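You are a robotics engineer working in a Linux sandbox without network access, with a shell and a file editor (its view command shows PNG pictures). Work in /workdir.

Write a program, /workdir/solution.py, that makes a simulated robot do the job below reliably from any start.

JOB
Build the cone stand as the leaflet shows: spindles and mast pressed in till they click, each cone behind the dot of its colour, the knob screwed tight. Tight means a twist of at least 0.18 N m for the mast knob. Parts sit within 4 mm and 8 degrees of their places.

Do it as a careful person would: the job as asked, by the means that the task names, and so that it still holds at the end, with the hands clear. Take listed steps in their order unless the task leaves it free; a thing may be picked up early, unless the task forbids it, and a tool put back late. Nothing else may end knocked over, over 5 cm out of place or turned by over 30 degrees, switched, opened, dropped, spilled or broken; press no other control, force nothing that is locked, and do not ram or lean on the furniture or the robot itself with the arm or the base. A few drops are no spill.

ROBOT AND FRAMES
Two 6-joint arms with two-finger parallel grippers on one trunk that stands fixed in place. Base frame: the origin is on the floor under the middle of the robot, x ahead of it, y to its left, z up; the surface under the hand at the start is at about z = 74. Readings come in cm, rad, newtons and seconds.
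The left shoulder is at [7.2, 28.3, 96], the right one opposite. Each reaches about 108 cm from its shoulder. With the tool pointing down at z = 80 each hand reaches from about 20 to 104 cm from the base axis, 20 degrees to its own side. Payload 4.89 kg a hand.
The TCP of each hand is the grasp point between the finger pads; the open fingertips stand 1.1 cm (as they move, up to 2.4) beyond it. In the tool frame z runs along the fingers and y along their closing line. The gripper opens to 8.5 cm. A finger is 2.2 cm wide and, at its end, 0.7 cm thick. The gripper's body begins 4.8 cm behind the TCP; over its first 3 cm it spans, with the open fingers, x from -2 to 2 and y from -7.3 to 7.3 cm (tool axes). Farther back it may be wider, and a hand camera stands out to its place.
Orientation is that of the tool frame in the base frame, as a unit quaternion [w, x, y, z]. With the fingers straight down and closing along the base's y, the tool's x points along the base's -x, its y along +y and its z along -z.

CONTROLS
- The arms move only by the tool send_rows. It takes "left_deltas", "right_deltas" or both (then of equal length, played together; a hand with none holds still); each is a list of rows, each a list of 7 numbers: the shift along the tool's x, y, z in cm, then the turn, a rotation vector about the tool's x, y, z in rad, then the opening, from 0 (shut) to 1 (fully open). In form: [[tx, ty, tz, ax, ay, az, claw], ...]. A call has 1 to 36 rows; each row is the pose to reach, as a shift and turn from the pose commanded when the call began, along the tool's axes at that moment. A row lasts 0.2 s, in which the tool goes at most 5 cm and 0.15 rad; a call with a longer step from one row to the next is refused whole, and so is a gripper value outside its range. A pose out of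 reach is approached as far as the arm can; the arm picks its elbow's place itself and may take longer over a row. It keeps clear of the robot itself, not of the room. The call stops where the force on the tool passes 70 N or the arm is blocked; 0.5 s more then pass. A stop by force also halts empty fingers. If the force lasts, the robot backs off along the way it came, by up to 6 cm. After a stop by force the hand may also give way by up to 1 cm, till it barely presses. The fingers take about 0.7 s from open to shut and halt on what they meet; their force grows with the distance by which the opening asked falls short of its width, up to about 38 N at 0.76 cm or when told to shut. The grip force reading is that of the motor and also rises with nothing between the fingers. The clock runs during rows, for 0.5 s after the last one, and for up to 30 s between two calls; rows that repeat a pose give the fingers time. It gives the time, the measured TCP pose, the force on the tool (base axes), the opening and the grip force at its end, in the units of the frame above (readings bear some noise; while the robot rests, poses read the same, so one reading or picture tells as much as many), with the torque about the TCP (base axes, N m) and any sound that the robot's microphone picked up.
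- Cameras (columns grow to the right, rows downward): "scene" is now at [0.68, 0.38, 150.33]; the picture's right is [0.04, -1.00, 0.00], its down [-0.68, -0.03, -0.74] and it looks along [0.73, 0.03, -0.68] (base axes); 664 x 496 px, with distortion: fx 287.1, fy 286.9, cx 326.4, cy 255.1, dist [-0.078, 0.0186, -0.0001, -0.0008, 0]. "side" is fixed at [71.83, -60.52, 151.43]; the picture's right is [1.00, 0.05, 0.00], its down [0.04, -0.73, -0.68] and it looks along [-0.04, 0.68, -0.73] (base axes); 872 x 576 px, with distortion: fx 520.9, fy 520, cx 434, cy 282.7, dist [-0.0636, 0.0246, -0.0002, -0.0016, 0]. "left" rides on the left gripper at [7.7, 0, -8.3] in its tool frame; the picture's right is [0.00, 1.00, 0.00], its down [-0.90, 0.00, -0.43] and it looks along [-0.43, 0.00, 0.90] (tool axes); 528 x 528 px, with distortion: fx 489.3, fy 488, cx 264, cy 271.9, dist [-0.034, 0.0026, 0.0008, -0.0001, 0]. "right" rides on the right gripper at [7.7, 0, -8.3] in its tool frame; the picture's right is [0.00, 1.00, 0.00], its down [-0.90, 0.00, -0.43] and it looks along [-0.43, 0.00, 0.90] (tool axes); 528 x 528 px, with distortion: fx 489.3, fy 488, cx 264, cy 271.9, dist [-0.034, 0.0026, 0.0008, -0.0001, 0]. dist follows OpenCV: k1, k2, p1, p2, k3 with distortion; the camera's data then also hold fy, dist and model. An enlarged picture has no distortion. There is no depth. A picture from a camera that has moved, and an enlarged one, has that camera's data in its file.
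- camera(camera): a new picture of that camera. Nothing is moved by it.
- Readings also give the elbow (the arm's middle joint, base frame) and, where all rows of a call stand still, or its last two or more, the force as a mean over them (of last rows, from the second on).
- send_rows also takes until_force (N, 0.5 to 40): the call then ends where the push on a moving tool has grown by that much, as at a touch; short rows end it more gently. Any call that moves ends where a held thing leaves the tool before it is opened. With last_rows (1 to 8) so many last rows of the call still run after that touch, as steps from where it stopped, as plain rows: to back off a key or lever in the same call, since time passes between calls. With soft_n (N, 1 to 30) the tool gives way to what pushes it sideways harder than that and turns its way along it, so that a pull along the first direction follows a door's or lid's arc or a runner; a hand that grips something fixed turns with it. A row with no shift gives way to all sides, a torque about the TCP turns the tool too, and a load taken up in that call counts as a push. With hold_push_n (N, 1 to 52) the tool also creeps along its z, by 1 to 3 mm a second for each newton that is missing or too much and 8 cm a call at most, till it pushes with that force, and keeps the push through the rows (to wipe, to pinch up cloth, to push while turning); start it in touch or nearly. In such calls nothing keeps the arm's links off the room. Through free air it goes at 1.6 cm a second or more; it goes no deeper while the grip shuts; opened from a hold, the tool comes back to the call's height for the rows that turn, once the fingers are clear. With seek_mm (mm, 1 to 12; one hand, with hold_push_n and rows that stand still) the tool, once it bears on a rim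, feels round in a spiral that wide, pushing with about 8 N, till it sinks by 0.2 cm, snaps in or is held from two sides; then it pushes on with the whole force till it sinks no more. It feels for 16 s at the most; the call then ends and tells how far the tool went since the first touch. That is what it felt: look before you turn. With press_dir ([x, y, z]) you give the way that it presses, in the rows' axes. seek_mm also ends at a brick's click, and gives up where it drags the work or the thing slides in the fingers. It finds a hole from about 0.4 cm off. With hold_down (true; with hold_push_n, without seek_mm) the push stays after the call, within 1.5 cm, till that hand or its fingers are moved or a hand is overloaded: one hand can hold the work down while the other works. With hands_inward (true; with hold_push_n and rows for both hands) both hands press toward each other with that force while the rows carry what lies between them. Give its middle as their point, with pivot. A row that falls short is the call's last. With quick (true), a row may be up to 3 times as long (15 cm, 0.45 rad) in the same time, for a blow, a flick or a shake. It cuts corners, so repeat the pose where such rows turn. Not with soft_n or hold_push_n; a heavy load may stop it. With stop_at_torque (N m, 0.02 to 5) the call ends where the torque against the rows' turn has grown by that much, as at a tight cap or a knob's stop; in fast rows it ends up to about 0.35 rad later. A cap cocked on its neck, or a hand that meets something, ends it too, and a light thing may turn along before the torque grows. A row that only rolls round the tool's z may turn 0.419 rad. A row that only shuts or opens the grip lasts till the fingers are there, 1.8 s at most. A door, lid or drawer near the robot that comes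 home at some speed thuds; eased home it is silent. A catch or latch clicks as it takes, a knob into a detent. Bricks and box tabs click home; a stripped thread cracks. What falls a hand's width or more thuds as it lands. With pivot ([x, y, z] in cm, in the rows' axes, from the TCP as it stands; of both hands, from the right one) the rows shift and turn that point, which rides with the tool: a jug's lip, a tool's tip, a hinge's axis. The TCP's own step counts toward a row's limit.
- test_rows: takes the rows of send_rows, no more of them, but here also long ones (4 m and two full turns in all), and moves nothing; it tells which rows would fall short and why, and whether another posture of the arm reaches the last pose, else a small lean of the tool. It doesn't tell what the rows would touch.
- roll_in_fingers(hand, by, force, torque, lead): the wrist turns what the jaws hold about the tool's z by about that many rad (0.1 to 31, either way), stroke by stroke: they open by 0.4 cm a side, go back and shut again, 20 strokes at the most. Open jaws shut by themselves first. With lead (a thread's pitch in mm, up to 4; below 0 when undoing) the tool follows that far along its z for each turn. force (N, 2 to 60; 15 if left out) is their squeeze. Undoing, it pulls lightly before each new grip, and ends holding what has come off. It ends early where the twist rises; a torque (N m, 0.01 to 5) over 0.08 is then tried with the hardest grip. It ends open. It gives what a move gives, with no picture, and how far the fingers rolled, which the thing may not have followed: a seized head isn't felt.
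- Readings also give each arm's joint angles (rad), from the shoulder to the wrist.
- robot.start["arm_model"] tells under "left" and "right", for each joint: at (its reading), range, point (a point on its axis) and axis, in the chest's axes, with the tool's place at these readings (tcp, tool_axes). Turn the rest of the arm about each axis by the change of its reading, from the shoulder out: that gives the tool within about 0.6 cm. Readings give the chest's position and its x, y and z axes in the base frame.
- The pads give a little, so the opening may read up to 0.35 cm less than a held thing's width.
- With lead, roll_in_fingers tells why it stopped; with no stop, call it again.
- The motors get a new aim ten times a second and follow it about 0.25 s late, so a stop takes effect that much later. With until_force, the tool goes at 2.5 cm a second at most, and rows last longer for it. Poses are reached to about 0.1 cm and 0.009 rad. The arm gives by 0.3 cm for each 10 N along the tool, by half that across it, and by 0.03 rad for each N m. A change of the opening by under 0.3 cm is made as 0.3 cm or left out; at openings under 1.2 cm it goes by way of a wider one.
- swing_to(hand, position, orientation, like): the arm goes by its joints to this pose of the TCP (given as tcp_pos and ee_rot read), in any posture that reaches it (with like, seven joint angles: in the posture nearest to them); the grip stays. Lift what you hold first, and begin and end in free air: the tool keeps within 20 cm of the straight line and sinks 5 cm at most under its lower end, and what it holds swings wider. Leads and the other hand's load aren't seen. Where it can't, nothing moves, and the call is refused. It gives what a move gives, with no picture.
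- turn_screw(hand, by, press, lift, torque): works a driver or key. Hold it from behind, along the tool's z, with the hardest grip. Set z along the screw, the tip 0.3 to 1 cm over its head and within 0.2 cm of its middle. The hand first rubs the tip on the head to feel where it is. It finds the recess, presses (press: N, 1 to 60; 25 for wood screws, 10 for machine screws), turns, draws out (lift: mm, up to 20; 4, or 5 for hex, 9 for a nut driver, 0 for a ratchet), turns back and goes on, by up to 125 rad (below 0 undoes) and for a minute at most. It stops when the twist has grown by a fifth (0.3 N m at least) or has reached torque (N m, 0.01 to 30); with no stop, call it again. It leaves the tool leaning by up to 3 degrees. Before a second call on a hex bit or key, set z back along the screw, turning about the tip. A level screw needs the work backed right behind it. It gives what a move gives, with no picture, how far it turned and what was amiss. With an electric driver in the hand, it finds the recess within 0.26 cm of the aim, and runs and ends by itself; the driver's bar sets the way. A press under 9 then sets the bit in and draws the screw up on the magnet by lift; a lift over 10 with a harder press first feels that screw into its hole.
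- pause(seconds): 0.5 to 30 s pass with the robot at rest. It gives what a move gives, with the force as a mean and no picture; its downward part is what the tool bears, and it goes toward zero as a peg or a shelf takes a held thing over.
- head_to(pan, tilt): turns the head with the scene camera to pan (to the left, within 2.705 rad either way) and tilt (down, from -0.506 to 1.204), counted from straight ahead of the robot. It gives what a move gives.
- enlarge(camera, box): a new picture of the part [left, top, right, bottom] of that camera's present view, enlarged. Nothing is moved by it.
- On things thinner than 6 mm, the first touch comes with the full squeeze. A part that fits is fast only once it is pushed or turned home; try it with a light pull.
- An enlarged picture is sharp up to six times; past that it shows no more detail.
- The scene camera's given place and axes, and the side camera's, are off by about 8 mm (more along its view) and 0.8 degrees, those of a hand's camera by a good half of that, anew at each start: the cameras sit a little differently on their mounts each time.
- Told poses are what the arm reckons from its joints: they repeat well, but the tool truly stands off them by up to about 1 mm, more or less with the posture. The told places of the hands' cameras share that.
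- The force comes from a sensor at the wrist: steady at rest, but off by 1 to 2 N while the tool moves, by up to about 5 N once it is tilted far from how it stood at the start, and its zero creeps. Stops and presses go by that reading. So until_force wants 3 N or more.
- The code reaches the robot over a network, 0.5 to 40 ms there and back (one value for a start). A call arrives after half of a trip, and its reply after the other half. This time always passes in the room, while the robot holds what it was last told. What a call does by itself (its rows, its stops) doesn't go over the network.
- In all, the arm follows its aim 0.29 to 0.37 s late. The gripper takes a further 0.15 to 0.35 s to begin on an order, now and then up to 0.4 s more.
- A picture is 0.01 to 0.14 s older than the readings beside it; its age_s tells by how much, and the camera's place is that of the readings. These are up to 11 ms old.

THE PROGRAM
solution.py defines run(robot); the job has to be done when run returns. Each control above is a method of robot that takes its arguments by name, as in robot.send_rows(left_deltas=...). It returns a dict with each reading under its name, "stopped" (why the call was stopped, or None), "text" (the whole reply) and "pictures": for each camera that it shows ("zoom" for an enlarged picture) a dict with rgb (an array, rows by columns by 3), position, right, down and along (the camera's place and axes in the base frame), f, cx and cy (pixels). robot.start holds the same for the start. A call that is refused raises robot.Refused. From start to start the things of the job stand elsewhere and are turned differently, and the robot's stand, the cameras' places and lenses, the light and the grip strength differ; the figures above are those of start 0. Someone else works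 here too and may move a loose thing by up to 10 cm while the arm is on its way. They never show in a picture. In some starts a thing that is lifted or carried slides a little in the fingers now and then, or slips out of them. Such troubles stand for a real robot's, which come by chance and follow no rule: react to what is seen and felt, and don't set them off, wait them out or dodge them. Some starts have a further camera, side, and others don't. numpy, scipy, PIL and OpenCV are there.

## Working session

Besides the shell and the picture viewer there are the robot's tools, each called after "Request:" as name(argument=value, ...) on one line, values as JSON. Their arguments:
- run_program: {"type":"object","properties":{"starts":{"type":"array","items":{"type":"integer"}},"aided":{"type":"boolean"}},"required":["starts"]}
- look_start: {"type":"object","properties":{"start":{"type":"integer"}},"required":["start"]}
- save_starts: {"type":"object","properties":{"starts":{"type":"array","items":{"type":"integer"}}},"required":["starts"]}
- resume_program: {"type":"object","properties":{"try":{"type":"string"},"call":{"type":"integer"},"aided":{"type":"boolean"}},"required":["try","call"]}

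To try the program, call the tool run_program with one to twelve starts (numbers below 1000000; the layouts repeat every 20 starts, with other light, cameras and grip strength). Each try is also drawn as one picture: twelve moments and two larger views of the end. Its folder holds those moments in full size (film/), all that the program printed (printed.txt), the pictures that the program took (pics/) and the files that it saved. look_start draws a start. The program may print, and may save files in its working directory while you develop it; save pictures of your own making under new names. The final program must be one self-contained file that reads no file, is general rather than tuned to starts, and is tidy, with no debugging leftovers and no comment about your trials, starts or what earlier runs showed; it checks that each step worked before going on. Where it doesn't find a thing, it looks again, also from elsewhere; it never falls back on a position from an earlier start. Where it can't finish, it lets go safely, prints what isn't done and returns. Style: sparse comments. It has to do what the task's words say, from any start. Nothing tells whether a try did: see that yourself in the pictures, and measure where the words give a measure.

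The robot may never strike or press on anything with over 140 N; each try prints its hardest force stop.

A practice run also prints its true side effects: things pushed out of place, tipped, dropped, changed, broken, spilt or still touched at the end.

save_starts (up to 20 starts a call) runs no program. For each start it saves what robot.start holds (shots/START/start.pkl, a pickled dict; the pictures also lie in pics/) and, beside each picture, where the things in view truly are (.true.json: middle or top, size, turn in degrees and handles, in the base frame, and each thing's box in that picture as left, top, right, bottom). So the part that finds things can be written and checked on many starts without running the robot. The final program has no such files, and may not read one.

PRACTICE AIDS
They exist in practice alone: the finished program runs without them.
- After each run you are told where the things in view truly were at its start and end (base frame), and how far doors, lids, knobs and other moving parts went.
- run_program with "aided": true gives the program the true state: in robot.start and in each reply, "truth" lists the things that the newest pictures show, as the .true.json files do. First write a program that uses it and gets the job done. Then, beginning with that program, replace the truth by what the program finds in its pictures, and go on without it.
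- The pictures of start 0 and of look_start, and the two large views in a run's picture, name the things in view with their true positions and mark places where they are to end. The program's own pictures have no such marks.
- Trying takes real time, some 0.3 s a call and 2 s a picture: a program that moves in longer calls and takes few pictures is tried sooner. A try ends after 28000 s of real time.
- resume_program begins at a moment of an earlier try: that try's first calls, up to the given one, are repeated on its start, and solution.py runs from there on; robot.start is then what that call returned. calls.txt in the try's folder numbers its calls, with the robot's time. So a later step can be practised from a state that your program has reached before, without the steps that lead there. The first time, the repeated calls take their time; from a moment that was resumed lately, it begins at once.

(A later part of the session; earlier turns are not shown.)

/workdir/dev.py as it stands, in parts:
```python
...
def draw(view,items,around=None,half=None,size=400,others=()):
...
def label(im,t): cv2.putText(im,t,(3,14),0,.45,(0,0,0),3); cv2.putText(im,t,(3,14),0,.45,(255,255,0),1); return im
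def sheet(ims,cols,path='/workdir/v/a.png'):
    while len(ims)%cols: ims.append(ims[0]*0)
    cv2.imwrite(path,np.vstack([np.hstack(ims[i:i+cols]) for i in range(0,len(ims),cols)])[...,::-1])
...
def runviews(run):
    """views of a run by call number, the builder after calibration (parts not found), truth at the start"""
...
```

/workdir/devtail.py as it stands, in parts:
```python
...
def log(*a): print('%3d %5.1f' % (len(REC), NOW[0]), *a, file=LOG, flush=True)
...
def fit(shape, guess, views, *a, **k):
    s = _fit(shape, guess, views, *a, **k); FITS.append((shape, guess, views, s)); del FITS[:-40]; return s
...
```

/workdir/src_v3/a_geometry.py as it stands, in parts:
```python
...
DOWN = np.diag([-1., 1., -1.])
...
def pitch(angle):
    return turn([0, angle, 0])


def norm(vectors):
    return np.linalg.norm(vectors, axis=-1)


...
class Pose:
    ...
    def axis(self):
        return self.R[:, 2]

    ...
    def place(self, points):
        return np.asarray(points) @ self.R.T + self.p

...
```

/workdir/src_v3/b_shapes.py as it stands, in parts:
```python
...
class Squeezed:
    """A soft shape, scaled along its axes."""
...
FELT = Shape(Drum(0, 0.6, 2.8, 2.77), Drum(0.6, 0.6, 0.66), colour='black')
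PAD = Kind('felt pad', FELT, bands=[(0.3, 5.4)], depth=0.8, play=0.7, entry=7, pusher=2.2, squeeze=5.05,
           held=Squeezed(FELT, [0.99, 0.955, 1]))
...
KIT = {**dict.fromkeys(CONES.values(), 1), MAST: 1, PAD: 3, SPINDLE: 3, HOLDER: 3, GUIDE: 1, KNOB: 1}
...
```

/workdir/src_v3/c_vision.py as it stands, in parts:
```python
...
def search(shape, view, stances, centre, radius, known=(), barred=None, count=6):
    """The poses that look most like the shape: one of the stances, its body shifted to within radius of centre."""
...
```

```bash
cd /workdir; ./lg 023_start15 '.' 175 | awk '$1>95 && $1<330' | grep -v 'ways_to\|track_base\|examine' | head -90
```

```text
 99 191.3 sits True m[0.63] w[0.5] off[ 0.02 0 0.07]
 99 191.3 finish ==== DONE spindle
 99 191.3 plan felt pad left z0.3 tilt0.00 w5.4/7.1 [60.38 26.37 78.13] ax[0 0 -1.] yaw-180
107 205.9 take hold [-0.03 0. 1.47] ax[ 0. 0. -1.] yaw180 w5.12
111 210.6 check_hold hold [-0.08 0.05 1.49] ax[ 0. 0 -1.] yaw-180 tight0.35 sunk0.37 any0.49 ERR[-0.1 0.01 0.04] tilt1 yaw-105.0
115 219.1 insert True try0 left0.68 []
118 221.9 sits True m[0.64] w[0.55] off[-0.02 -0.01 -0.03]
118 221.9 finish ==== DONE felt pad
118 221.9 plan felt pad left z0.3 tilt0.00 w5.4/6.3 [68.8 26.41 78.1 ] ax[0 0 -1.] yaw180
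126 235.5 take hold [0.03 0. 1.51] ax[0 0. -1.] yaw180 w5.04
130 240.5 check_hold hold [-0.43 0.02 2.12] ax[ 0.1 0. -0.99] yaw-180 tight0.34 sunk0.34 any0.55 ERR[ 0.22 -0.03 -0.52] tilt0 yaw-90.0
134 247.1 insert True try0 left5.14 []
137 249.7 sits False m[0.08] w[0.04] off[-0.06 0. -0.16]
143 263.0 push_home ok
144 263.0 sits False m[0.05] w[0.03] off[-0.07 0.06 -0.16]
144 263.0 !! finish Trouble the felt pad does not sit in its place
146 265.9 recover ok
151 272.0 find ('felt pad', ['[77.44 26.45 76.52] ax[0. 0. 1.] yaw-0 ERR[-0.06 -0.05 0.02] tilt0 yaw-90.0', 'None'])
151 272.0 find ('felt pad', ['[77.44 26.45 76.52] ax[0. 0. 1.] yaw-0 ERR[-0.06 -0.05 0.02] tilt0 yaw-90.0', '[61.88 6.82 75.56] ax[-0.03 0.03 1. ] yaw164 ERR[-0.13 -0.07 -0.04
151 272.0 hunt ok
151 272.0 move_aside False
151 272.0 plan felt pad left z0.3 tilt0.00 w5.4/7.1 [77.44 26.45 78.01] ax[0 0 -1.] yaw180
159 288.9 take hold [-0.03 0 1.47] ax[ 0. 0. -1.] yaw180 w5.04
163 294.1 check_hold hold [-0.5 0.01 2.02] ax[ 0.1 0. -0.99] yaw-180 tight0.34 sunk0.34 any0.52 ERR[ 0.25 -0.03 -0.43] tilt1 yaw-90.0
168 303.8 insert True try0 left0.07 []
171 306.3 sits False m[0.04] w[0.03] off[-0.02 -0.01 0.12]
178 317.5 push_home ok
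179 317.5 sits False m[0.05] w[0.02] off[ 0.09 -0.06 0.17]
179 317.5 !! finish Trouble the felt pad does not sit in its place
181 320.4 recover ok
185 325.2 find ('felt pad', ['None', '[61.88 6.82 75.56] ax[-0.03 0.03 1. ] yaw164 ERR[-0.13 -0.07 -0.04] tilt180 yaw-108.0'])
185 325.2 find ('felt pad', ['None', '[61.88 6.82 75.56] ax[-0.03 0.03 1. ] yaw164 ERR[-0.13 -0.07 -0.04] tilt180 yaw-108.0'])
189 340.6 find ('felt pad', ['None', '[61.88 6.82 75.56] ax[-0.03 0.03 1. ] yaw164 ERR[-0.13 -0.07 -0.04] tilt180 yaw-108.0'])
193 346.5 find ('felt pad', ['None', '[61.88 6.82 75.56] ax[-0.03 0.03 1. ] yaw164 ERR[-0.13 -0.07 -0.04] tilt180 yaw-108.0'])
197 353.3 find ('felt pad', ['None', '[61.88 6.82 75.56] ax[-0.03 0.03 1. ] yaw164 ERR[-0.13 -0.07 -0.04] tilt180 yaw-108.0'])
201 359.2 find ('felt pad', ['None', '[61.88 6.82 75.56] ax[-0.03 0.03 1. ] yaw164 ERR[-0.13 -0.07 -0.04] tilt180 yaw-108.0'])
206 369.0 find ('felt pad', ['None', '[61.88 6.82 75.56] ax[-0.03 0.03 1. ] yaw164 ERR[-0.13 -0.07 -0.04] tilt180 yaw-108.0'])
210 374.9 find ('felt pad', ['None', '[61.88 6.82 75.56] ax[-0.03 0.03 1. ] yaw164 ERR[-0.13 -0.07 -0.04] tilt180 yaw-108.0'])
215 383.0 find ('felt pad', ['None', '[61.88 6.82 75.56] ax[-0.03 0.03 1. ] yaw164 ERR[-0.13 -0.07 -0.04] tilt180 yaw-108.0'])
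219 388.9 find ('felt pad', ['None', '[61.88 6.82 75.56] ax[-0.03 0.03 1. ] yaw164 ERR[-0.13 -0.07 -0.04] tilt180 yaw-108.0'])
224 396.8 find ('felt pad', ['None', '[61.88 6.82 75.56] ax[-0.03 0.03 1. ] yaw164 ERR[-0.13 -0.07 -0.04] tilt180 yaw-108.0'])
228 402.7 find ('felt pad', ['None', '[61.88 6.82 75.56] ax[-0.03 0.03 1. ] yaw164 ERR[-0.13 -0.07 -0.04] tilt180 yaw-108.0'])
228 402.7 hunt ok
228 402.7 move_aside False
228 402.7 make_room ok
233 413.0 find ('felt pad', ['None', 'None'])
233 413.0 find ('felt pad', ['None', 'None'])
237 429.4 find ('felt pad', ['None', 'None'])
242 437.8 find ('felt pad', ['None', 'None'])
246 443.5 find ('felt pad', ['None', 'None'])
250 449.8 find ('felt pad', ['None', 'None'])
255 459.5 find ('felt pad', ['None', 'None'])
259 465.5 find ('felt pad', ['None', 'None'])
264 473.6 find ('felt pad', ['None', 'None'])
268 479.5 find ('felt pad', ['None', 'None'])
273 487.4 find ('felt pad', ['None', 'None'])
277 493.3 find ('felt pad', ['None', 'None'])
277 493.3 hunt ok
281 502.6 find ('felt pad', ['None', 'None'])
281 502.6 find ('felt pad', ['[61.93 6.92 75.31] ax[0. 0. 1.] yaw-0 ERR[-0.07 0.02 -0.29] tilt180 yaw-108.0', 'None'])
281 502.6 hunt ok
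281 502.6 move_aside False
281 502.6 make_room ok
285 521.2 find ('felt pad', ['None', 'None'])
285 521.2 find ('felt pad', ['None', 'None'])
289 538.1 find ('felt pad', ['None', 'None'])
294 546.4 find ('felt pad', ['None', 'None'])
298 552.2 find ('felt pad', ['None', 'None'])
302 558.5 find ('felt pad', ['None', 'None'])
307 568.3 find ('felt pad', ['None', 'None'])
311 574.2 find ('felt pad', ['None', 'None'])
316 582.3 find ('felt pad', ['None', 'None'])
320 588.2 find ('felt pad', ['None', 'None'])
325 596.1 find ('felt pad', ['None', 'None'])
329 602.1 find ('felt pad', ['None', 'None'])
329 602.1 hunt ok
```

```bash
cd /workdir && ./lg 023_start17 '.' 175 | awk '$1>38 && $1<300' | grep -v 'ways_to\|track_base' | grep -v 'examine.*felt' | head -100
```

```text
 42 87.8 examine spindle [73.6 29.97 74.39] ax[ 0. 0 1.] yaw0 m[0.72 0.72] w[0.65 0.65] tint0.90 ERR[ 0.1 -0.13 -0.11] tilt0 yaw-88.0
 44 90.6 examine spindle [73.6 29.99 74.4 ] ax[0. 0. 1.] yaw0 m[0.66 0.67] w[0.59 0.62] tint0.92 ERR[ 0.09 -0.11 -0.1 ] tilt0 yaw-88.0
 47 96.5 take hold [-0.03 0 8.09] ax[ 0. 0. -1.] yaw180 w1.20
 51 102.9 check_hold hold [0 -0.02 8.07] ax[0 0 -1.] yaw180 tight0.55 sunk0.58 any0.65 ERR[ 0.07 -0.02 -0.05] tilt0 yaw-108.0
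 55 111.5 insert True try0 left-0.10 ['snap']
 59 116.1 sits True m[0.53] w[0.38] off[ 0.09 -0.03 -0.09]
 59 116.1 finish ==== DONE spindle
 59 116.1 plan spindle left z6.7 tilt0.00 w1.2/2.9 [65.06 29.77 82.48] ax[0 0 -1.] yaw180
 61 119.1 examine spindle [65.09 29.71 74.35] ax[ 0. 0 1.] yaw-0 m[0.71 0.65] w[0.57 0.59] tint0.90 ERR[ 0.08 -0.09 -0.15] tilt0 yaw-88.0
 63 121.8 examine spindle [65.08 29.72 74.4 ] ax[0. 0. 1.] yaw-0 m[0.67 0.64] w[0.51 0.5 ] tint0.87 ERR[ 0.08 -0.08 -0.1 ] tilt0 yaw-88.0
 65 126.4 take hold [ 0.01 0 8.17] ax[ 0. 0. -1.] yaw180 w1.20
 69 133.2 check_hold hold [ 0.02 -0.03 8.13] ax[ 0. 0 -1.] yaw180 tight0.42 sunk0.44 any0.46 ERR[ 0. -0.02 -0.07] tilt0 yaw-107.0
 73 141.9 insert True try0 left-0.11 ['snap']
 77 146.6 sits True m[0.43] w[0.39] off[-0.01 0.02 0.13]
 77 146.6 finish ==== DONE spindle
 77 146.6 plan spindle left z6.7 tilt0.00 w1.2/2.9 [82.06 30.32 82.51] ax[0 0 -1.] yaw180
 79 150.1 examine spindle [82.1 30.25 74.38] ax[ 0. 0 1.] yaw0 m[0.65 0.69] w[0.41 0.54] tint1.00 ERR[ 0.09 -0.05 -0.12] tilt0 yaw-88.0
 81 152.8 examine spindle [82.1 30.25 74.4 ] ax[ 0. 0 1.] yaw0 m[0.66 0.68] w[0.46 0.52] tint1.00 ERR[ 0.1 -0.05 -0.1 ] tilt0 yaw-88.0
 84 158.7 take hold [-0.04 0 8.1 ] ax[ 0. 0. -1.] yaw180 w1.20
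 88 165.9 check_hold hold [-0.7 -0.07 9.34] ax[ 0.1 0. -1. ] yaw180 tight0.39 sunk0.47 any0.46 ERR[ 0.23 -0.3 -1.33] tilt0 yaw-123.0
 93 176.3 is_fast False
 93 176.3 insert False try0 left0.78 []
 97 181.0 check_hold hold [-0.68 -0.11 9.35] ax[ 0.1 0.01 -1. ] yaw180 tight0.35 sunk0.42 any0.42 ERR[ 0.01 -0.11 -0.14] tilt0 yaw-123.0
103 193.8 is_fast False
103 193.8 insert False try1 left0.76 []
107 198.5 check_hold hold [-0.64 -0.13 9.38] ax[ 0.1 0.01 -1. ] yaw180 tight0.39 sunk0.39 any0.38 ERR[ 0.12 -0.17 -1.41] tilt8 yaw-122.0
113 210.8 insert True try2 left-0.25 []
125 238.2 push_home ok
126 238.2 sits False m[0.11] w[0.04] off[0.05 0.06 0.17]
126 238.2 !! finish Trouble the spindle does not sit in its place
128 241.3 recover ok
133 248.3 find ('spindle', ['None'])
133 248.3 find ('spindle', ['[ 72.69 -10. 76.31] ax[ 0.76 -0.65 -0.01] yaw-131 ERR[ 0.11 -0.06 0.08] tilt90 yaw-130.0'])
133 248.3 hunt ok
133 248.3 plan spindle right z6.7 tilt1.26 w1.2/2.9 [ 78.05 -14.73 77.59] ax[-0.19 0.26 -0.95] yaw141
135 265.8 examine spindle [ 72.54 -10.02 76.43] ax[ 0.76 -0.65 -0.01] yaw55 m[0.72 0.73] w[0.45 0.46] tint1.00 ERR[-0.03 -0.07 0.2 ] tilt90 yaw-130.0
137 269.9 examine spindle [ 72.53 -10.03 76.43] ax[ 0.76 -0.65 -0.01] yaw55 m[0.67 0.66] w[0.49 0.48] tint1.00 ERR[-0.04 -0.09 0.2 ] tilt90 yaw-130.0
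141 276.4 take hold [ 6.11 0 4.19] ax[-0.95 0. -0.31] yaw180 w1.16
145 284.4 check_hold hold [ 6.08 -0.12 4.21] ax[-0.95 0. -0.31] yaw-180 tight0.44 sunk0.44 any0.45 ERR[-0.05 -0.09 0.09] tilt1 yaw-126.0
150 293.4 is_fast True
150 293.4 insert True try0 left1.55 []
160 313.1 push_home ok
161 313.1 sits True m[0.8] w[0.73] off[ 0.06 0. -0.08]
161 313.1 finish ==== DONE spindle
161 313.1 plan felt pad left z0.3 tilt0.00 w5.4/7.1 [73.87 16.26 78.02] ax[0 0 -1.] yaw165
170 334.3 take hold [ 0.05 0 1.54] ax[0 0. -1.] yaw180 w5.08
174 339.9 check_hold hold [-0.01 -0.03 1.58] ax[0 0. -1.] yaw-180 tight0.41 sunk0.43 any0.53 ERR[ 0.02 -0.1 -0.07] tilt0 yaw-138.0
177 348.2 insert True try0 left0.61 []
180 351.2 sits True m[0.58] w[0.46] off[ 0.01 -0.03 -0.06]
180 351.2 finish ==== DONE felt pad
180 351.2 plan felt pad left z0.3 tilt0.00 w5.4/6.3 [65.35 15.96 78. ] ax[0 0 -1.] yaw165
189 367.4 take hold [-0.05 0. 1.57] ax[0 0. -1.] yaw180 w5.12
193 372.8 check_hold hold [-0.07 -0.04 1.6 ] ax[0 0 -1.] yaw180 tight0.49 sunk0.50 any0.51 ERR[ 0.02 -0.06 0.01] tilt0 yaw-49.0
196 381.2 insert True try0 left0.54 []
199 384.0 sits True m[0.58] w[0.53] off[ 0.01 0.03 -0.06]
199 384.0 finish ==== DONE felt pad
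199 384.0 plan felt pad left z0.3 tilt0.00 w5.4/7.1 [82.38 16.55 78.05] ax[0 0 -1.] yaw165
207 399.4 take hold [ 0.04 0 1.51] ax[ 0. 0. -1.] yaw180 w5.08
211 405.4 check_hold hold [-0.01 -0.05 1.54] ax[ 0. 0. -1.] yaw180 tight0.48 sunk0.49 any0.54 ERR[-0.09 -0.03 0.01] tilt0 yaw-153.0
214 413.7 insert True try0 left0.69 []
217 416.5 sits True m[0.59] w[0.41] off[-0.04 0.08 0.02]
217 416.5 finish ==== DONE felt pad
217 416.5 plan cone holder left z1.5 tilt0.00 w3.0/4.7 [63.08 0.61 77.08] ax[ 0. 0 -1.] yaw150
220 420.9 examine cone holder [63.01 0.65 74.17] ax[0 0. 1.] yaw-30 m[0.58 0.59] w[0.54 0.54] tint1.00 ERR[-0.09 -0.05 0.22] tilt0 yaw124.0
222 425.0 examine cone holder [63.05 0.63 74.05] ax[0. 0. 1.] yaw-30 m[0.59 0.6 ] w[0.54 0.55] tint0.99 ERR[-0.06 -0.07 0.1 ] tilt0 yaw124.0
224 430.1 take hold [-0.01 0. 3.04] ax[0 0. -1.] yaw180 w2.68
227 433.9 check_hold hold [-0.01 -0.04 3.05] ax[0 0. -1.] yaw-180 tight0.79 sunk0.80 any0.80 ERR[-0.1 -0.03 -0.02] tilt0 yaw108.0
230 442.3 insert True try0 left-0.03 []
233 445.1 sits True m[0.46] w[0.22] off[-0.07 0.07 0.15]
233 445.1 finish ==== DONE cone holder
233 445.1 plan cone holder left z1.5 tilt0.00 w3.0/4.7 [73.63 24.22 78.85] ax[0 0 -1.] yaw-180
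236 449.3 examine cone holder [73.66 24.2 75.74] ax[0. 0. 1.] yaw0 m[0.73 0.74] w[0.68 0.69] tint0.79 ERR[-0.04 -0.1 0.09] tilt0 yaw-88.0
238 452.7 examine cone holder [73.66 24.19 75.77] ax[0. 0. 1.] yaw-0 m[0.73 0.73] w[0.68 0.69] tint0.81 ERR[-0.04 -0.11 0.12] tilt0 yaw-88.0
240 457.3 take hold [-0.01 0 2.96] ax[0 0. -1.] yaw180 w2.92
244 463.1 check_hold hold [-0.04 -0.04 2.95] ax[0 0 -1.] yaw180 tight0.68 sunk0.68 any0.69 ERR[-0.01 -0.09 0.04] tilt0 yaw-107.0
248 472.7 insert True try0 left0.01 []
251 475.9 sits True m[0.45] w[0.24] off[-0.04 0.05 0.21]
251 475.9 finish ==== DONE cone holder
251 475.9 plan cone holder left z1.5 tilt0.00 w3.0/4.7 [90.4 23.64 77.16] ax[ 0. 0. -1.] yaw-180
254 480.7 examine cone holder [90.47 23.5 74.04] ax[0 0. 1.] yaw0 m[0.53 0.54] w[0.44 0.48] tint0.93 ERR[-0.04 -0.1 0.09] tilt0 yaw146.0
256 484.8 !! examine Trouble the cone holder is not where it was
258 487.9 recover ok
263 494.9 find ('cone holder', ['[96.54 20.87 73.99] ax[0. 0. 1.] yaw-0 ERR[-0.06 -0.03 0.04] tilt0 yaw144.0'])
263 494.9 hunt ok
263 494.9 plan cone holder left z1.5 tilt0.45 w3.0/4.7 [96.37 21.51 76.87] ax[ 0.11 -0.42 -0.9 ] yaw105
265 500.0 examine cone holder [96.47 20.94 74.07] ax[0. 0. 1.] yaw-75 m[0.54 0.55] w[0.49 0.48] tint1.00 ERR[-0.13 0.04 0.12] tilt0 yaw144.0
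267 504.1 examine cone holder [96.49 20.93 74.06] ax[0. 0. 1.] yaw-75 m[0.54 0.54] w[0.46 0.46] tint1.00 ERR[-0.11 0.03 0.11] tilt0 yaw144.0
269 509.5 take hold [0.65 0. 2.97] ax[-0.43 0. -0.9 ] yaw180 w2.88
273 516.6 check_hold hold [ 0.6 -0.03 2.99] ax[-0.43 0 -0.9 ] yaw180 tight0.73 sunk0.73 any0.77 ERR[-0.09 0.01 0.01] tilt1 yaw154.0
276 525.0 insert True try0 left0.01 []
279 528.2 sits True m[0.53] w[0.4] off[-0.07 0.02 0.02]
279 528.2 finish ==== DONE cone holder
279 528.2 plan red cone right z6.6 tilt0.00 w4.8/6.5 [ 72.72 -23.6 82.5 ] ax[0 0. -1.] yaw180
283 539.5 examine red cone [ 72.62 -23.7 75.01] ax[ 0. 0 1.] yaw0 m[0.66 0.64] w[0.63 0.6 ] tint0.78 ERR[-0.08 -0.1 0.26] tilt0 yaw-90.0
285 542.1 examine red cone [ 72.63 -23.68 74.99] ax[ 0. 0 1.] yaw0 m[0.61 0.62] w[0.6 0.61] tint0.78 ERR[-0.07 -0.08 0.24] tilt0 yaw-90.0
288 549.0 take hold [-0.01 0. 7.69] ax[ 0. 0. -1.] yaw180 w4.76
291 553.8 check_hold hold [ 0. -0.09 7.67] ax[ 0. 0. -1.] yaw180 tight0.51 sunk0.50 any0.50 ERR[-0.03 -0.15 0.21] tilt0 yaw-64.0
294 562.2 insert True try0 left0.18 []
297 565.0 sits True m[0.68] w[0.67] off[ 0.02 -0.03 0.19]
297 565.0 finish ==== DONE red cone
```

```bash
cd /workdir && ./lg 023_start15 '.' 175 | awk '$1>=330' | grep -v 'ways_to\|track_base\|None.\])' | head -50;  awk '$1>=130 && $1<=137 || $1>=163 && $1<=170' runs/023_start15/log.txt | grep ' mv' | sed -E 's/ +/ /g; s/-0\. /0 /g' | cut -c1-220; grep -n ' cam ' runs/023_start15/log.txt | awk '$2>125 && $2<290 {printf "%s ",$2}'; cat t_show.py; python3 t_show.py 023_start15 400 4 130 137 149 163 171 179 183 281
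```

```text
333 611.6 hunt ok
333 611.6 plan felt pad right z0.3 tilt0.63 w5.4/7.1 [64.74 5.81 79.45] ax[-0.48 0.65 -0.59] yaw138
336 629.9 examine felt pad [63.99 6.85 78.76] ax[ 0.65 -0.76 0. ] yaw38 m[0.66 0.7 ] w[0.39 0.46] tint1.00 ERR[-0.02 0.02 -0.14] tilt90 yaw-139.0
338 632.5 examine felt pad [64. 6.85 78.75] ax[ 0.65 -0.76 0. ] yaw39 m[0.61 0.63] w[0.35 0.41] tint1.00 ERR[-0.01 0.03 -0.15] tilt90 yaw-139.0
341 639.4 take hold [-1.11 0 2.35] ax[-0.59 0. -0.81] yaw180 w5.08
341 639.4 !! set_down Trouble the felt pad cannot be put in as it is held
343 640.6 check_hold hold [-1.06 -0.01 2.47] ax[-0.59 0.01 -0.81] yaw-180 tight0.48 sunk0.40 any0.50 ERR[-0.07 0.03 -0.16] tilt91 yaw-139.0
347 649.0 check_hold hold [-1.06 -0.03 2.5 ] ax[-0.58 0.01 -0.81] yaw-180 tight0.70 sunk0.73 any0.83 ERR[0.16 0.06 0. ] tilt179 yaw-80.0
351 654.9 set_down ok
353 657.6 recover ok
353 657.6 plan felt pad left z0.3 tilt0.00 w5.4/6.3 [43.97 6.97 76.46] ax[ 0.01 0. -1. ] yaw165
357 668.1 examine felt pad [43.6 6.83 73.96] ax[-0.01 0 1. ] yaw-15 m[0.56 0.6 ] w[0.46 0.52] tint1.00 ERR[-0.2 -0.07 -0.04] tilt180 yaw-80.0
360 674.2 examine felt pad [43.62 6.85 73.99] ax[-0.01 0 1. ] yaw-15 m[0.47 0.49] w[0.38 0.39] tint1.00 ERR[-0.19 -0.05 -0.01] tilt180 yaw-80.0
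363 679.9 take hold [ 0.07 0 2.14] ax[ 0. 0. -1.] yaw180 w5.04
366 684.1 check_hold hold [-0.36 0.02 2.68] ax[ 0.11 0 -0.99] yaw180 tight0.36 sunk0.36 any0.58 ERR[ 0.26 -0.07 -0.6 ] tilt180 yaw-65.0
370 690.7 insert True try0 left5.15 []
373 693.0 sits False m[0.03] w[0.01] off[0.04 0.04 0.14]
379 702.1 push_home ok
380 702.1 sits True m[0.65] w[0.51] off[0.03 0.01 0.13]
380 702.1 finish ==== DONE felt pad
393 751.3 find ('felt pad', ['[65.88 7.13 77.46] ax[ 0.13 -0.09 0.99] yaw0 ERR[-0.68 0.8 1.46] tilt173 yaw-58.0'])
393 751.3 hunt ok
393 751.3 plan felt pad left z0.3 tilt0.00 w5.4/7.1 [66.08 7. 78.94] ax[-0.13 0.09 -0.99] yaw165
395 762.7 examine felt pad [66.32 6.27 76.25] ax[ 0.13 -0.09 0.99] yaw-15 m[0.61 0.66] w[0.5 0.59] tint1.00 ERR[-0.24 -0.06 0.25] tilt173 yaw-58.0
398 767.6 examine felt pad [66.35 6.28 76.2 ] ax[ 0.13 -0.09 0.99] yaw-15 m[0.48 0.56] w[0.42 0.48] tint0.99 ERR[-0.21 -0.05 0.2 ] tilt173 yaw-58.0
401 773.5 take hold [-0.03 0. 2.03] ax[ 0. 0. -1.] yaw180 w4.92
402 774.6 !! advance Trouble the left hand was stopped: stopped in row 3 (left hand): the held thing left the tool; the commanded pose is now the measured one
404 775.8 !! check_hold Trouble the felt pad is no longer held
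406 778.7 recover ok
454 865.1 hunt ok
471 929.2 find ('felt pad', ['[65.85 7.07 77.4 ] ax[ 0.13 -0.09 0.99] yaw0 ERR[-0.61 0.74 1.4 ] tilt173 yaw-60.0'])
471 929.2 hunt ok
471 929.2 plan felt pad left z0.3 tilt0.00 w5.4/7.1 [66.04 6.93 78.88] ax[-0.13 0.09 -0.99] yaw-120
473 940.1 examine felt pad [66.33 6.16 76.08] ax[ 0.12 0 0.99] yaw60 m[0.49 0.64] w[0.36 0.54] tint1.00 ERR[-0.14 -0.14 0.08] tilt173 yaw-60.0
476 945.3 examine felt pad [66.32 6.16 76.05] ax[ 0.12 0 0.99] yaw60 m[0.58 0.57] w[0.51 0.5 ] tint1.00 ERR[-0.14 -0.14 0.05] tilt173 yaw-60.0
479 951.5 take hold [-0.04 0. 2.29] ax[ 0. 0. -1.] yaw180 w5.12
480 952.4 !! advance Trouble the left hand was stopped: stopped in row 3 (left hand): the held thing left the tool; the commanded pose is now the measured one
482 953.6 !! check_hold Trouble the felt pad is no longer held
484 956.5 recover ok
532 1044.4 hunt ok
536 1053.8 find ('felt pad', ['[61.81 6.93 75.36] ax[ 0. 0 1.] yaw-0 ERR[-0.09 0.03 -0.24] tilt180 yaw-107.0'])
536 1053.8 hunt ok
536 1053.8 move_aside False
536 1053.8 make_room ok
584 1146.9 hunt ok
597 1196.1 find ('felt pad', ['[65.89 7.09 77.43] ax[ 0.14 -0.08 0.99] yaw0 ERR[-0.56 0.77 1.42] tilt173 yaw-58.0'])
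597 1196.1 hunt ok
597 1196.1 plan felt pad left z0.3 tilt0.00 w5.4/7.1 [66.11 6.97 78.9 ] ax[-0.14 0.08 -0.99] yaw165
599 1207.1 examine felt pad [66.31 6.27 76.23] ax[ 0.14 -0.08 0.99] yaw-15 m[0.62 0.64] w[0.52 0.53] tint1.00 ERR[-0.14 -0.05 0.23] tilt173 yaw-58.0
602 1212.1 examine felt pad [66.33 6.27 76.11] ax[ 0.14 -0.08 0.99] yaw-15 m[0.52 0.58] w[0.4 0.5] tint0.99 ERR[-0.12 -0.05 0.1 ] tilt173 yaw-58.0
131 241.9 mv l 3 [ 0.31 -0.05 0.53 0. 0.11 -0.01 0.59] -> [66.09 6.2 85.72] F [ 0.2 0.2 -0.6] Tz 0.01 w 5.04
132 244.7 mv l 11 [-0.15 0.01 1.43 0. 0. 0. 0.59] until_force=5 -> [66.09 6.2 84.31] F [ 0.3 -0.1 0.1] Tz 0.01 w 5.04
133 246.1 mv l 8 [-0.67 0.02 6.55 0. 0. 0. 0.59] until_force=5 -> [66.15 6.21 83.12] F [0.7 0.2 0.3] Tz 0.0 w 5.04 stopped in row 1 (left hand): the held thing left the tool; the commanded pose is now the measured one
134 247.1 mv l 8 [-0.55 0.01 5.37 0. 0. 0. 0.59] until_force=5 -> [66.17 6.2 83.02] F [-0.1 0.2 -0.5] Tz 0.0 w 5.0 stopped in row 1 (left hand): the force on the tool changed by as much as was asked; the commanded pose n
135 248.3 mv l 1 [0. 0. 0. 0. 0. 0. 0.74] -> [66.16 6.2 83.04] F [ 0. 0.2 -0.7] Tz 0.0 w 6.28
136 249.7 mv l 4 [ 0.4 -0.01 -3.92 0 0 0. 0.74] -> [66.14 6.23 86.91] F [ 0.2 -0.4 -1. ] Tz -0.02 w 6.28
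164 295.5 mv l 3 [ 0.24 0.03 0.59 -0.01 0.1 0 0.59] -> [66.05 6.26 85.65] F [ 0. -0.3 -0.3] Tz 0.0 w 5.04
165 296.6 mv l 3 [-0.02 -0.08 0.05 0. 0. 0. 0.59] -> [66.04 6.15 85.56] F [ 1.1 -0.6 -0.4] Tz 0.0 w 5.04
166 299.4 mv l 11 [-0.15 -0.01 1.35 0. 0. 0. 0.59] until_force=5 -> [66.1 6.17 84.25] F [0.4 0. 0.6] Tz 0.0 w 5.04
167 300.4 mv l 8 [-0.7 -0.05 6.47 0. 0. 0. 0.59] until_force=5 -> [66.08 6.09 82.65] F [ 1. -0.5 -0.8] Tz 0.0 w 4.96 stopped in row 1 (left hand): the held thing left the tool; the commanded pose is now the measured one
168 303.8 mv l 8 [-0.54 -0.04 4.87 0. 0. 0. 0.59] until_force=5 -> [66.08 6.09 77.87] F [0.2 0. 2.1] Tz 0.02 w 4.96
169 304.9 mv l 1 [0. 0. 0. 0. 0. 0. 0.84] -> [66.09 6.09 77.87] F [0. 0.2 2.4] Tz 0.02 w 7.16
170 306.3 mv l 4 [ 0.43 0.03 -4.03 0. 0 0 0.84] -> [66.06 6.1 81.79] F [ 0.1 -0.7 -0.4] Tz -0.02 w 7.16
194.5 198.3 210.6 221.9 225.8 229.6 240.5 249.7 263.0 269.2 272.0 277.6 281.4 from dev import *
run=sys.argv[1]; start,rec=record('runs/'+run); ims=[]
size=int(sys.argv[2]); cols=int(sys.argv[3])
for n in map(int,sys.argv[4:]):
    while rec[n-1][0]!='camera': n+=1
    p=list(rec[n-1][2]['pictures'].values())[0]; ims.append(label(cv2.resize(p['rgb'],(size,size),interpolation=cv2.INTER_AREA),str(n)))
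sheet(ims,cols)
```

View /workdir/v/a.png

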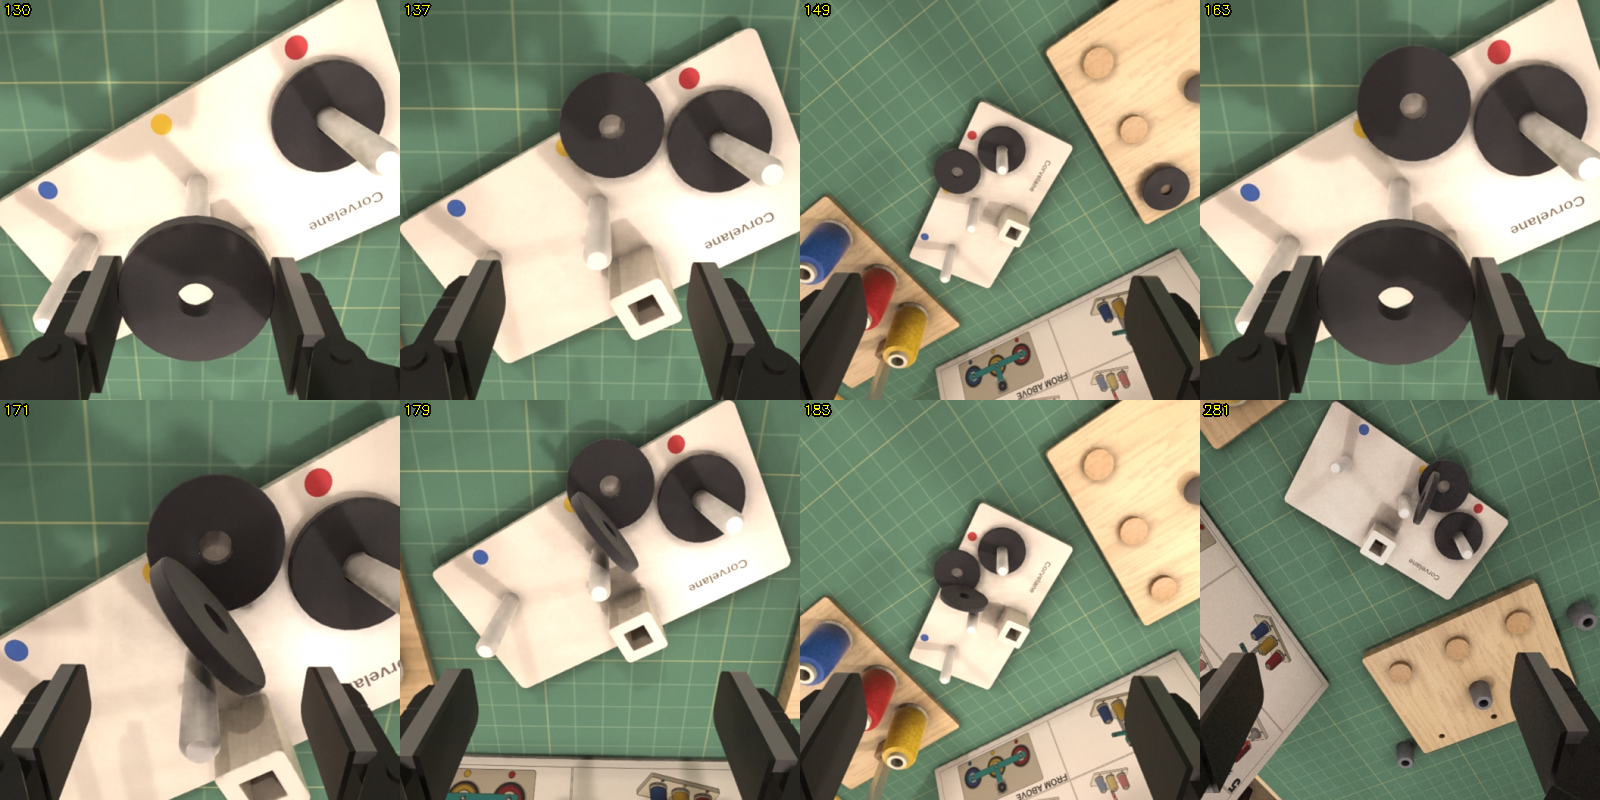

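```bash
cd /workdir && cat > t_hold.py <<'E'
from dev import *
import re
KN={k.name:k for k in KIT}
def holds(run):
    """(call, kind, hold before, grip depth, view, truth) for the first check after each take"""
    b,V,T=runviews('runs/'+run); out=[]; pend=None
    for l in open(f'runs/{run}/log.txt'):
        v=lambda s: np.array(list(map(float,s.split())))
        if ' plan ' in l: kind=KN[re.search(r'plan (.*) (left|right)',l)[1]]
        if m:=re.search(r'take hold \[([^]]*)\] ax\[([^]]*)\] yaw(-?\d+)',l):
            ax=v(m[2]); pend=Pose(v(m[1]),pitch(-np.arctan2(ax[0],-ax[2]))@DOWN)
        if 'check_hold hold' in l and pend is not None:
            n=int(l.split()[0]); vw=V[n]; held=vw.tool@pend; mid=held.place(kind.shape.middle)
            t=min(vw.truth,key=lambda t:norm(t['centre']-mid)+.3*abs(max(t['size'])-2*kind.shape.radius)); out.append((n,kind,pend,vw,t)); pend=None
    return out
if __name__=='__main__':
    H=[(r,*h) for r in ['022_start0','022_start5','023_start12','023_start14','023_start15','023_start17'] for h in holds(r) if h[1] is PAD and h[2].axis[2]<-.99]
    best={}
    for sx in (.95,.96,.97,.98,.99,1):
        row=[]
        for sy in (.9,.915,.93,.945,.96):
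            ms=[fit(Squeezed(FELT,[sx,sy,1]),v.tool@hold,[v],[.04,.08,.06,.008,.004,.005],frame=v.tool.R).match for r,n,k,hold,v,t in H]; row.append(np.mean(ms))
            for h,m in zip(H,ms): best[h[:2]]=max(best.get(h[:2],(0,)),(round(m,2),sx,sy))
        print(sx,np.array(row))
    for h in H: print(h[:2],best[h[:2]],h[5]['size'])
    sheet([label(draw(v,[(PAD.held,v.tool@hold)],(v.tool@hold).p,3.6,400),r+str(n)) for r,n,k,hold,v,t in H[10:18]],4)
E
python3 t_hold.py | sed 's/np.float[0-9]*//g'
```

```text
0.95 [0.327 0.33  0.308 0.281 0.257]
0.96 [0.392 0.395 0.369 0.334 0.301]
0.97 [0.43  0.444 0.417 0.381 0.348]
0.98 [0.444 0.473 0.453 0.415 0.381]
0.99 [0.43  0.467 0.46  0.423 0.389]
1 [0.396 0.44  0.439 0.399 0.361]
('022_start0', 111) ((0.53), 1, 0.915) [5.6, 5.6, 0.6]
('022_start0', 129) ((0.54), 0.99, 0.915) [5.6, 5.6, 0.6]
('022_start0', 147) ((0.57), 0.99, 0.93) [5.6, 5.6, 0.6]
('022_start5', 110) ((0.55), 0.98, 0.9) [5.6, 5.6, 0.6]
('022_start5', 129) ((0.51), 0.99, 0.915) [5.6, 5.6, 0.6]
('023_start12', 108) ((0.53), 0.99, 0.915) [5.6, 5.6, 0.6]
('023_start12', 126) ((0.52), 0.98, 0.945) [5.6, 5.6, 0.6]
('023_start12', 146) ((0.47), 0.98, 0.93) [5.6, 5.6, 0.6]
('023_start14', 109) ((0.52), 0.98, 0.93) [5.6, 5.6, 0.6]
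('023_start14', 128) ((0.51), 0.98, 0.93) [5.6, 5.6, 0.6]
('023_start14', 147) ((0.56), 0.99, 0.93) [5.6, 5.6, 0.6]
('023_start15', 111) ((0.48), 0.99, 0.915) [5.6, 5.6, 0.6]
('023_start15', 130) ((0.52), 0.99, 0.9) [5.6, 5.6, 0.6]
('023_start15', 163) ((0.49), 1, 0.9) [5.6, 5.6, 0.6]
('023_start15', 366) ((0.51), 0.99, 0.9) [5.6, 5.6, 0.6]
('023_start15', 609) ((0.36), 0.98, 0.9) [5.6, 5.6, 0.6]
('023_start17', 174) ((0.5), 0.99, 0.93) [5.6, 5.6, 0.6]
('023_start17', 193) ((0.49), 0.98, 0.945) [5.6, 5.6, 0.6]
('023_start17', 211) ((0.52), 0.99, 0.93) [5.6, 5.6, 0.6]
```

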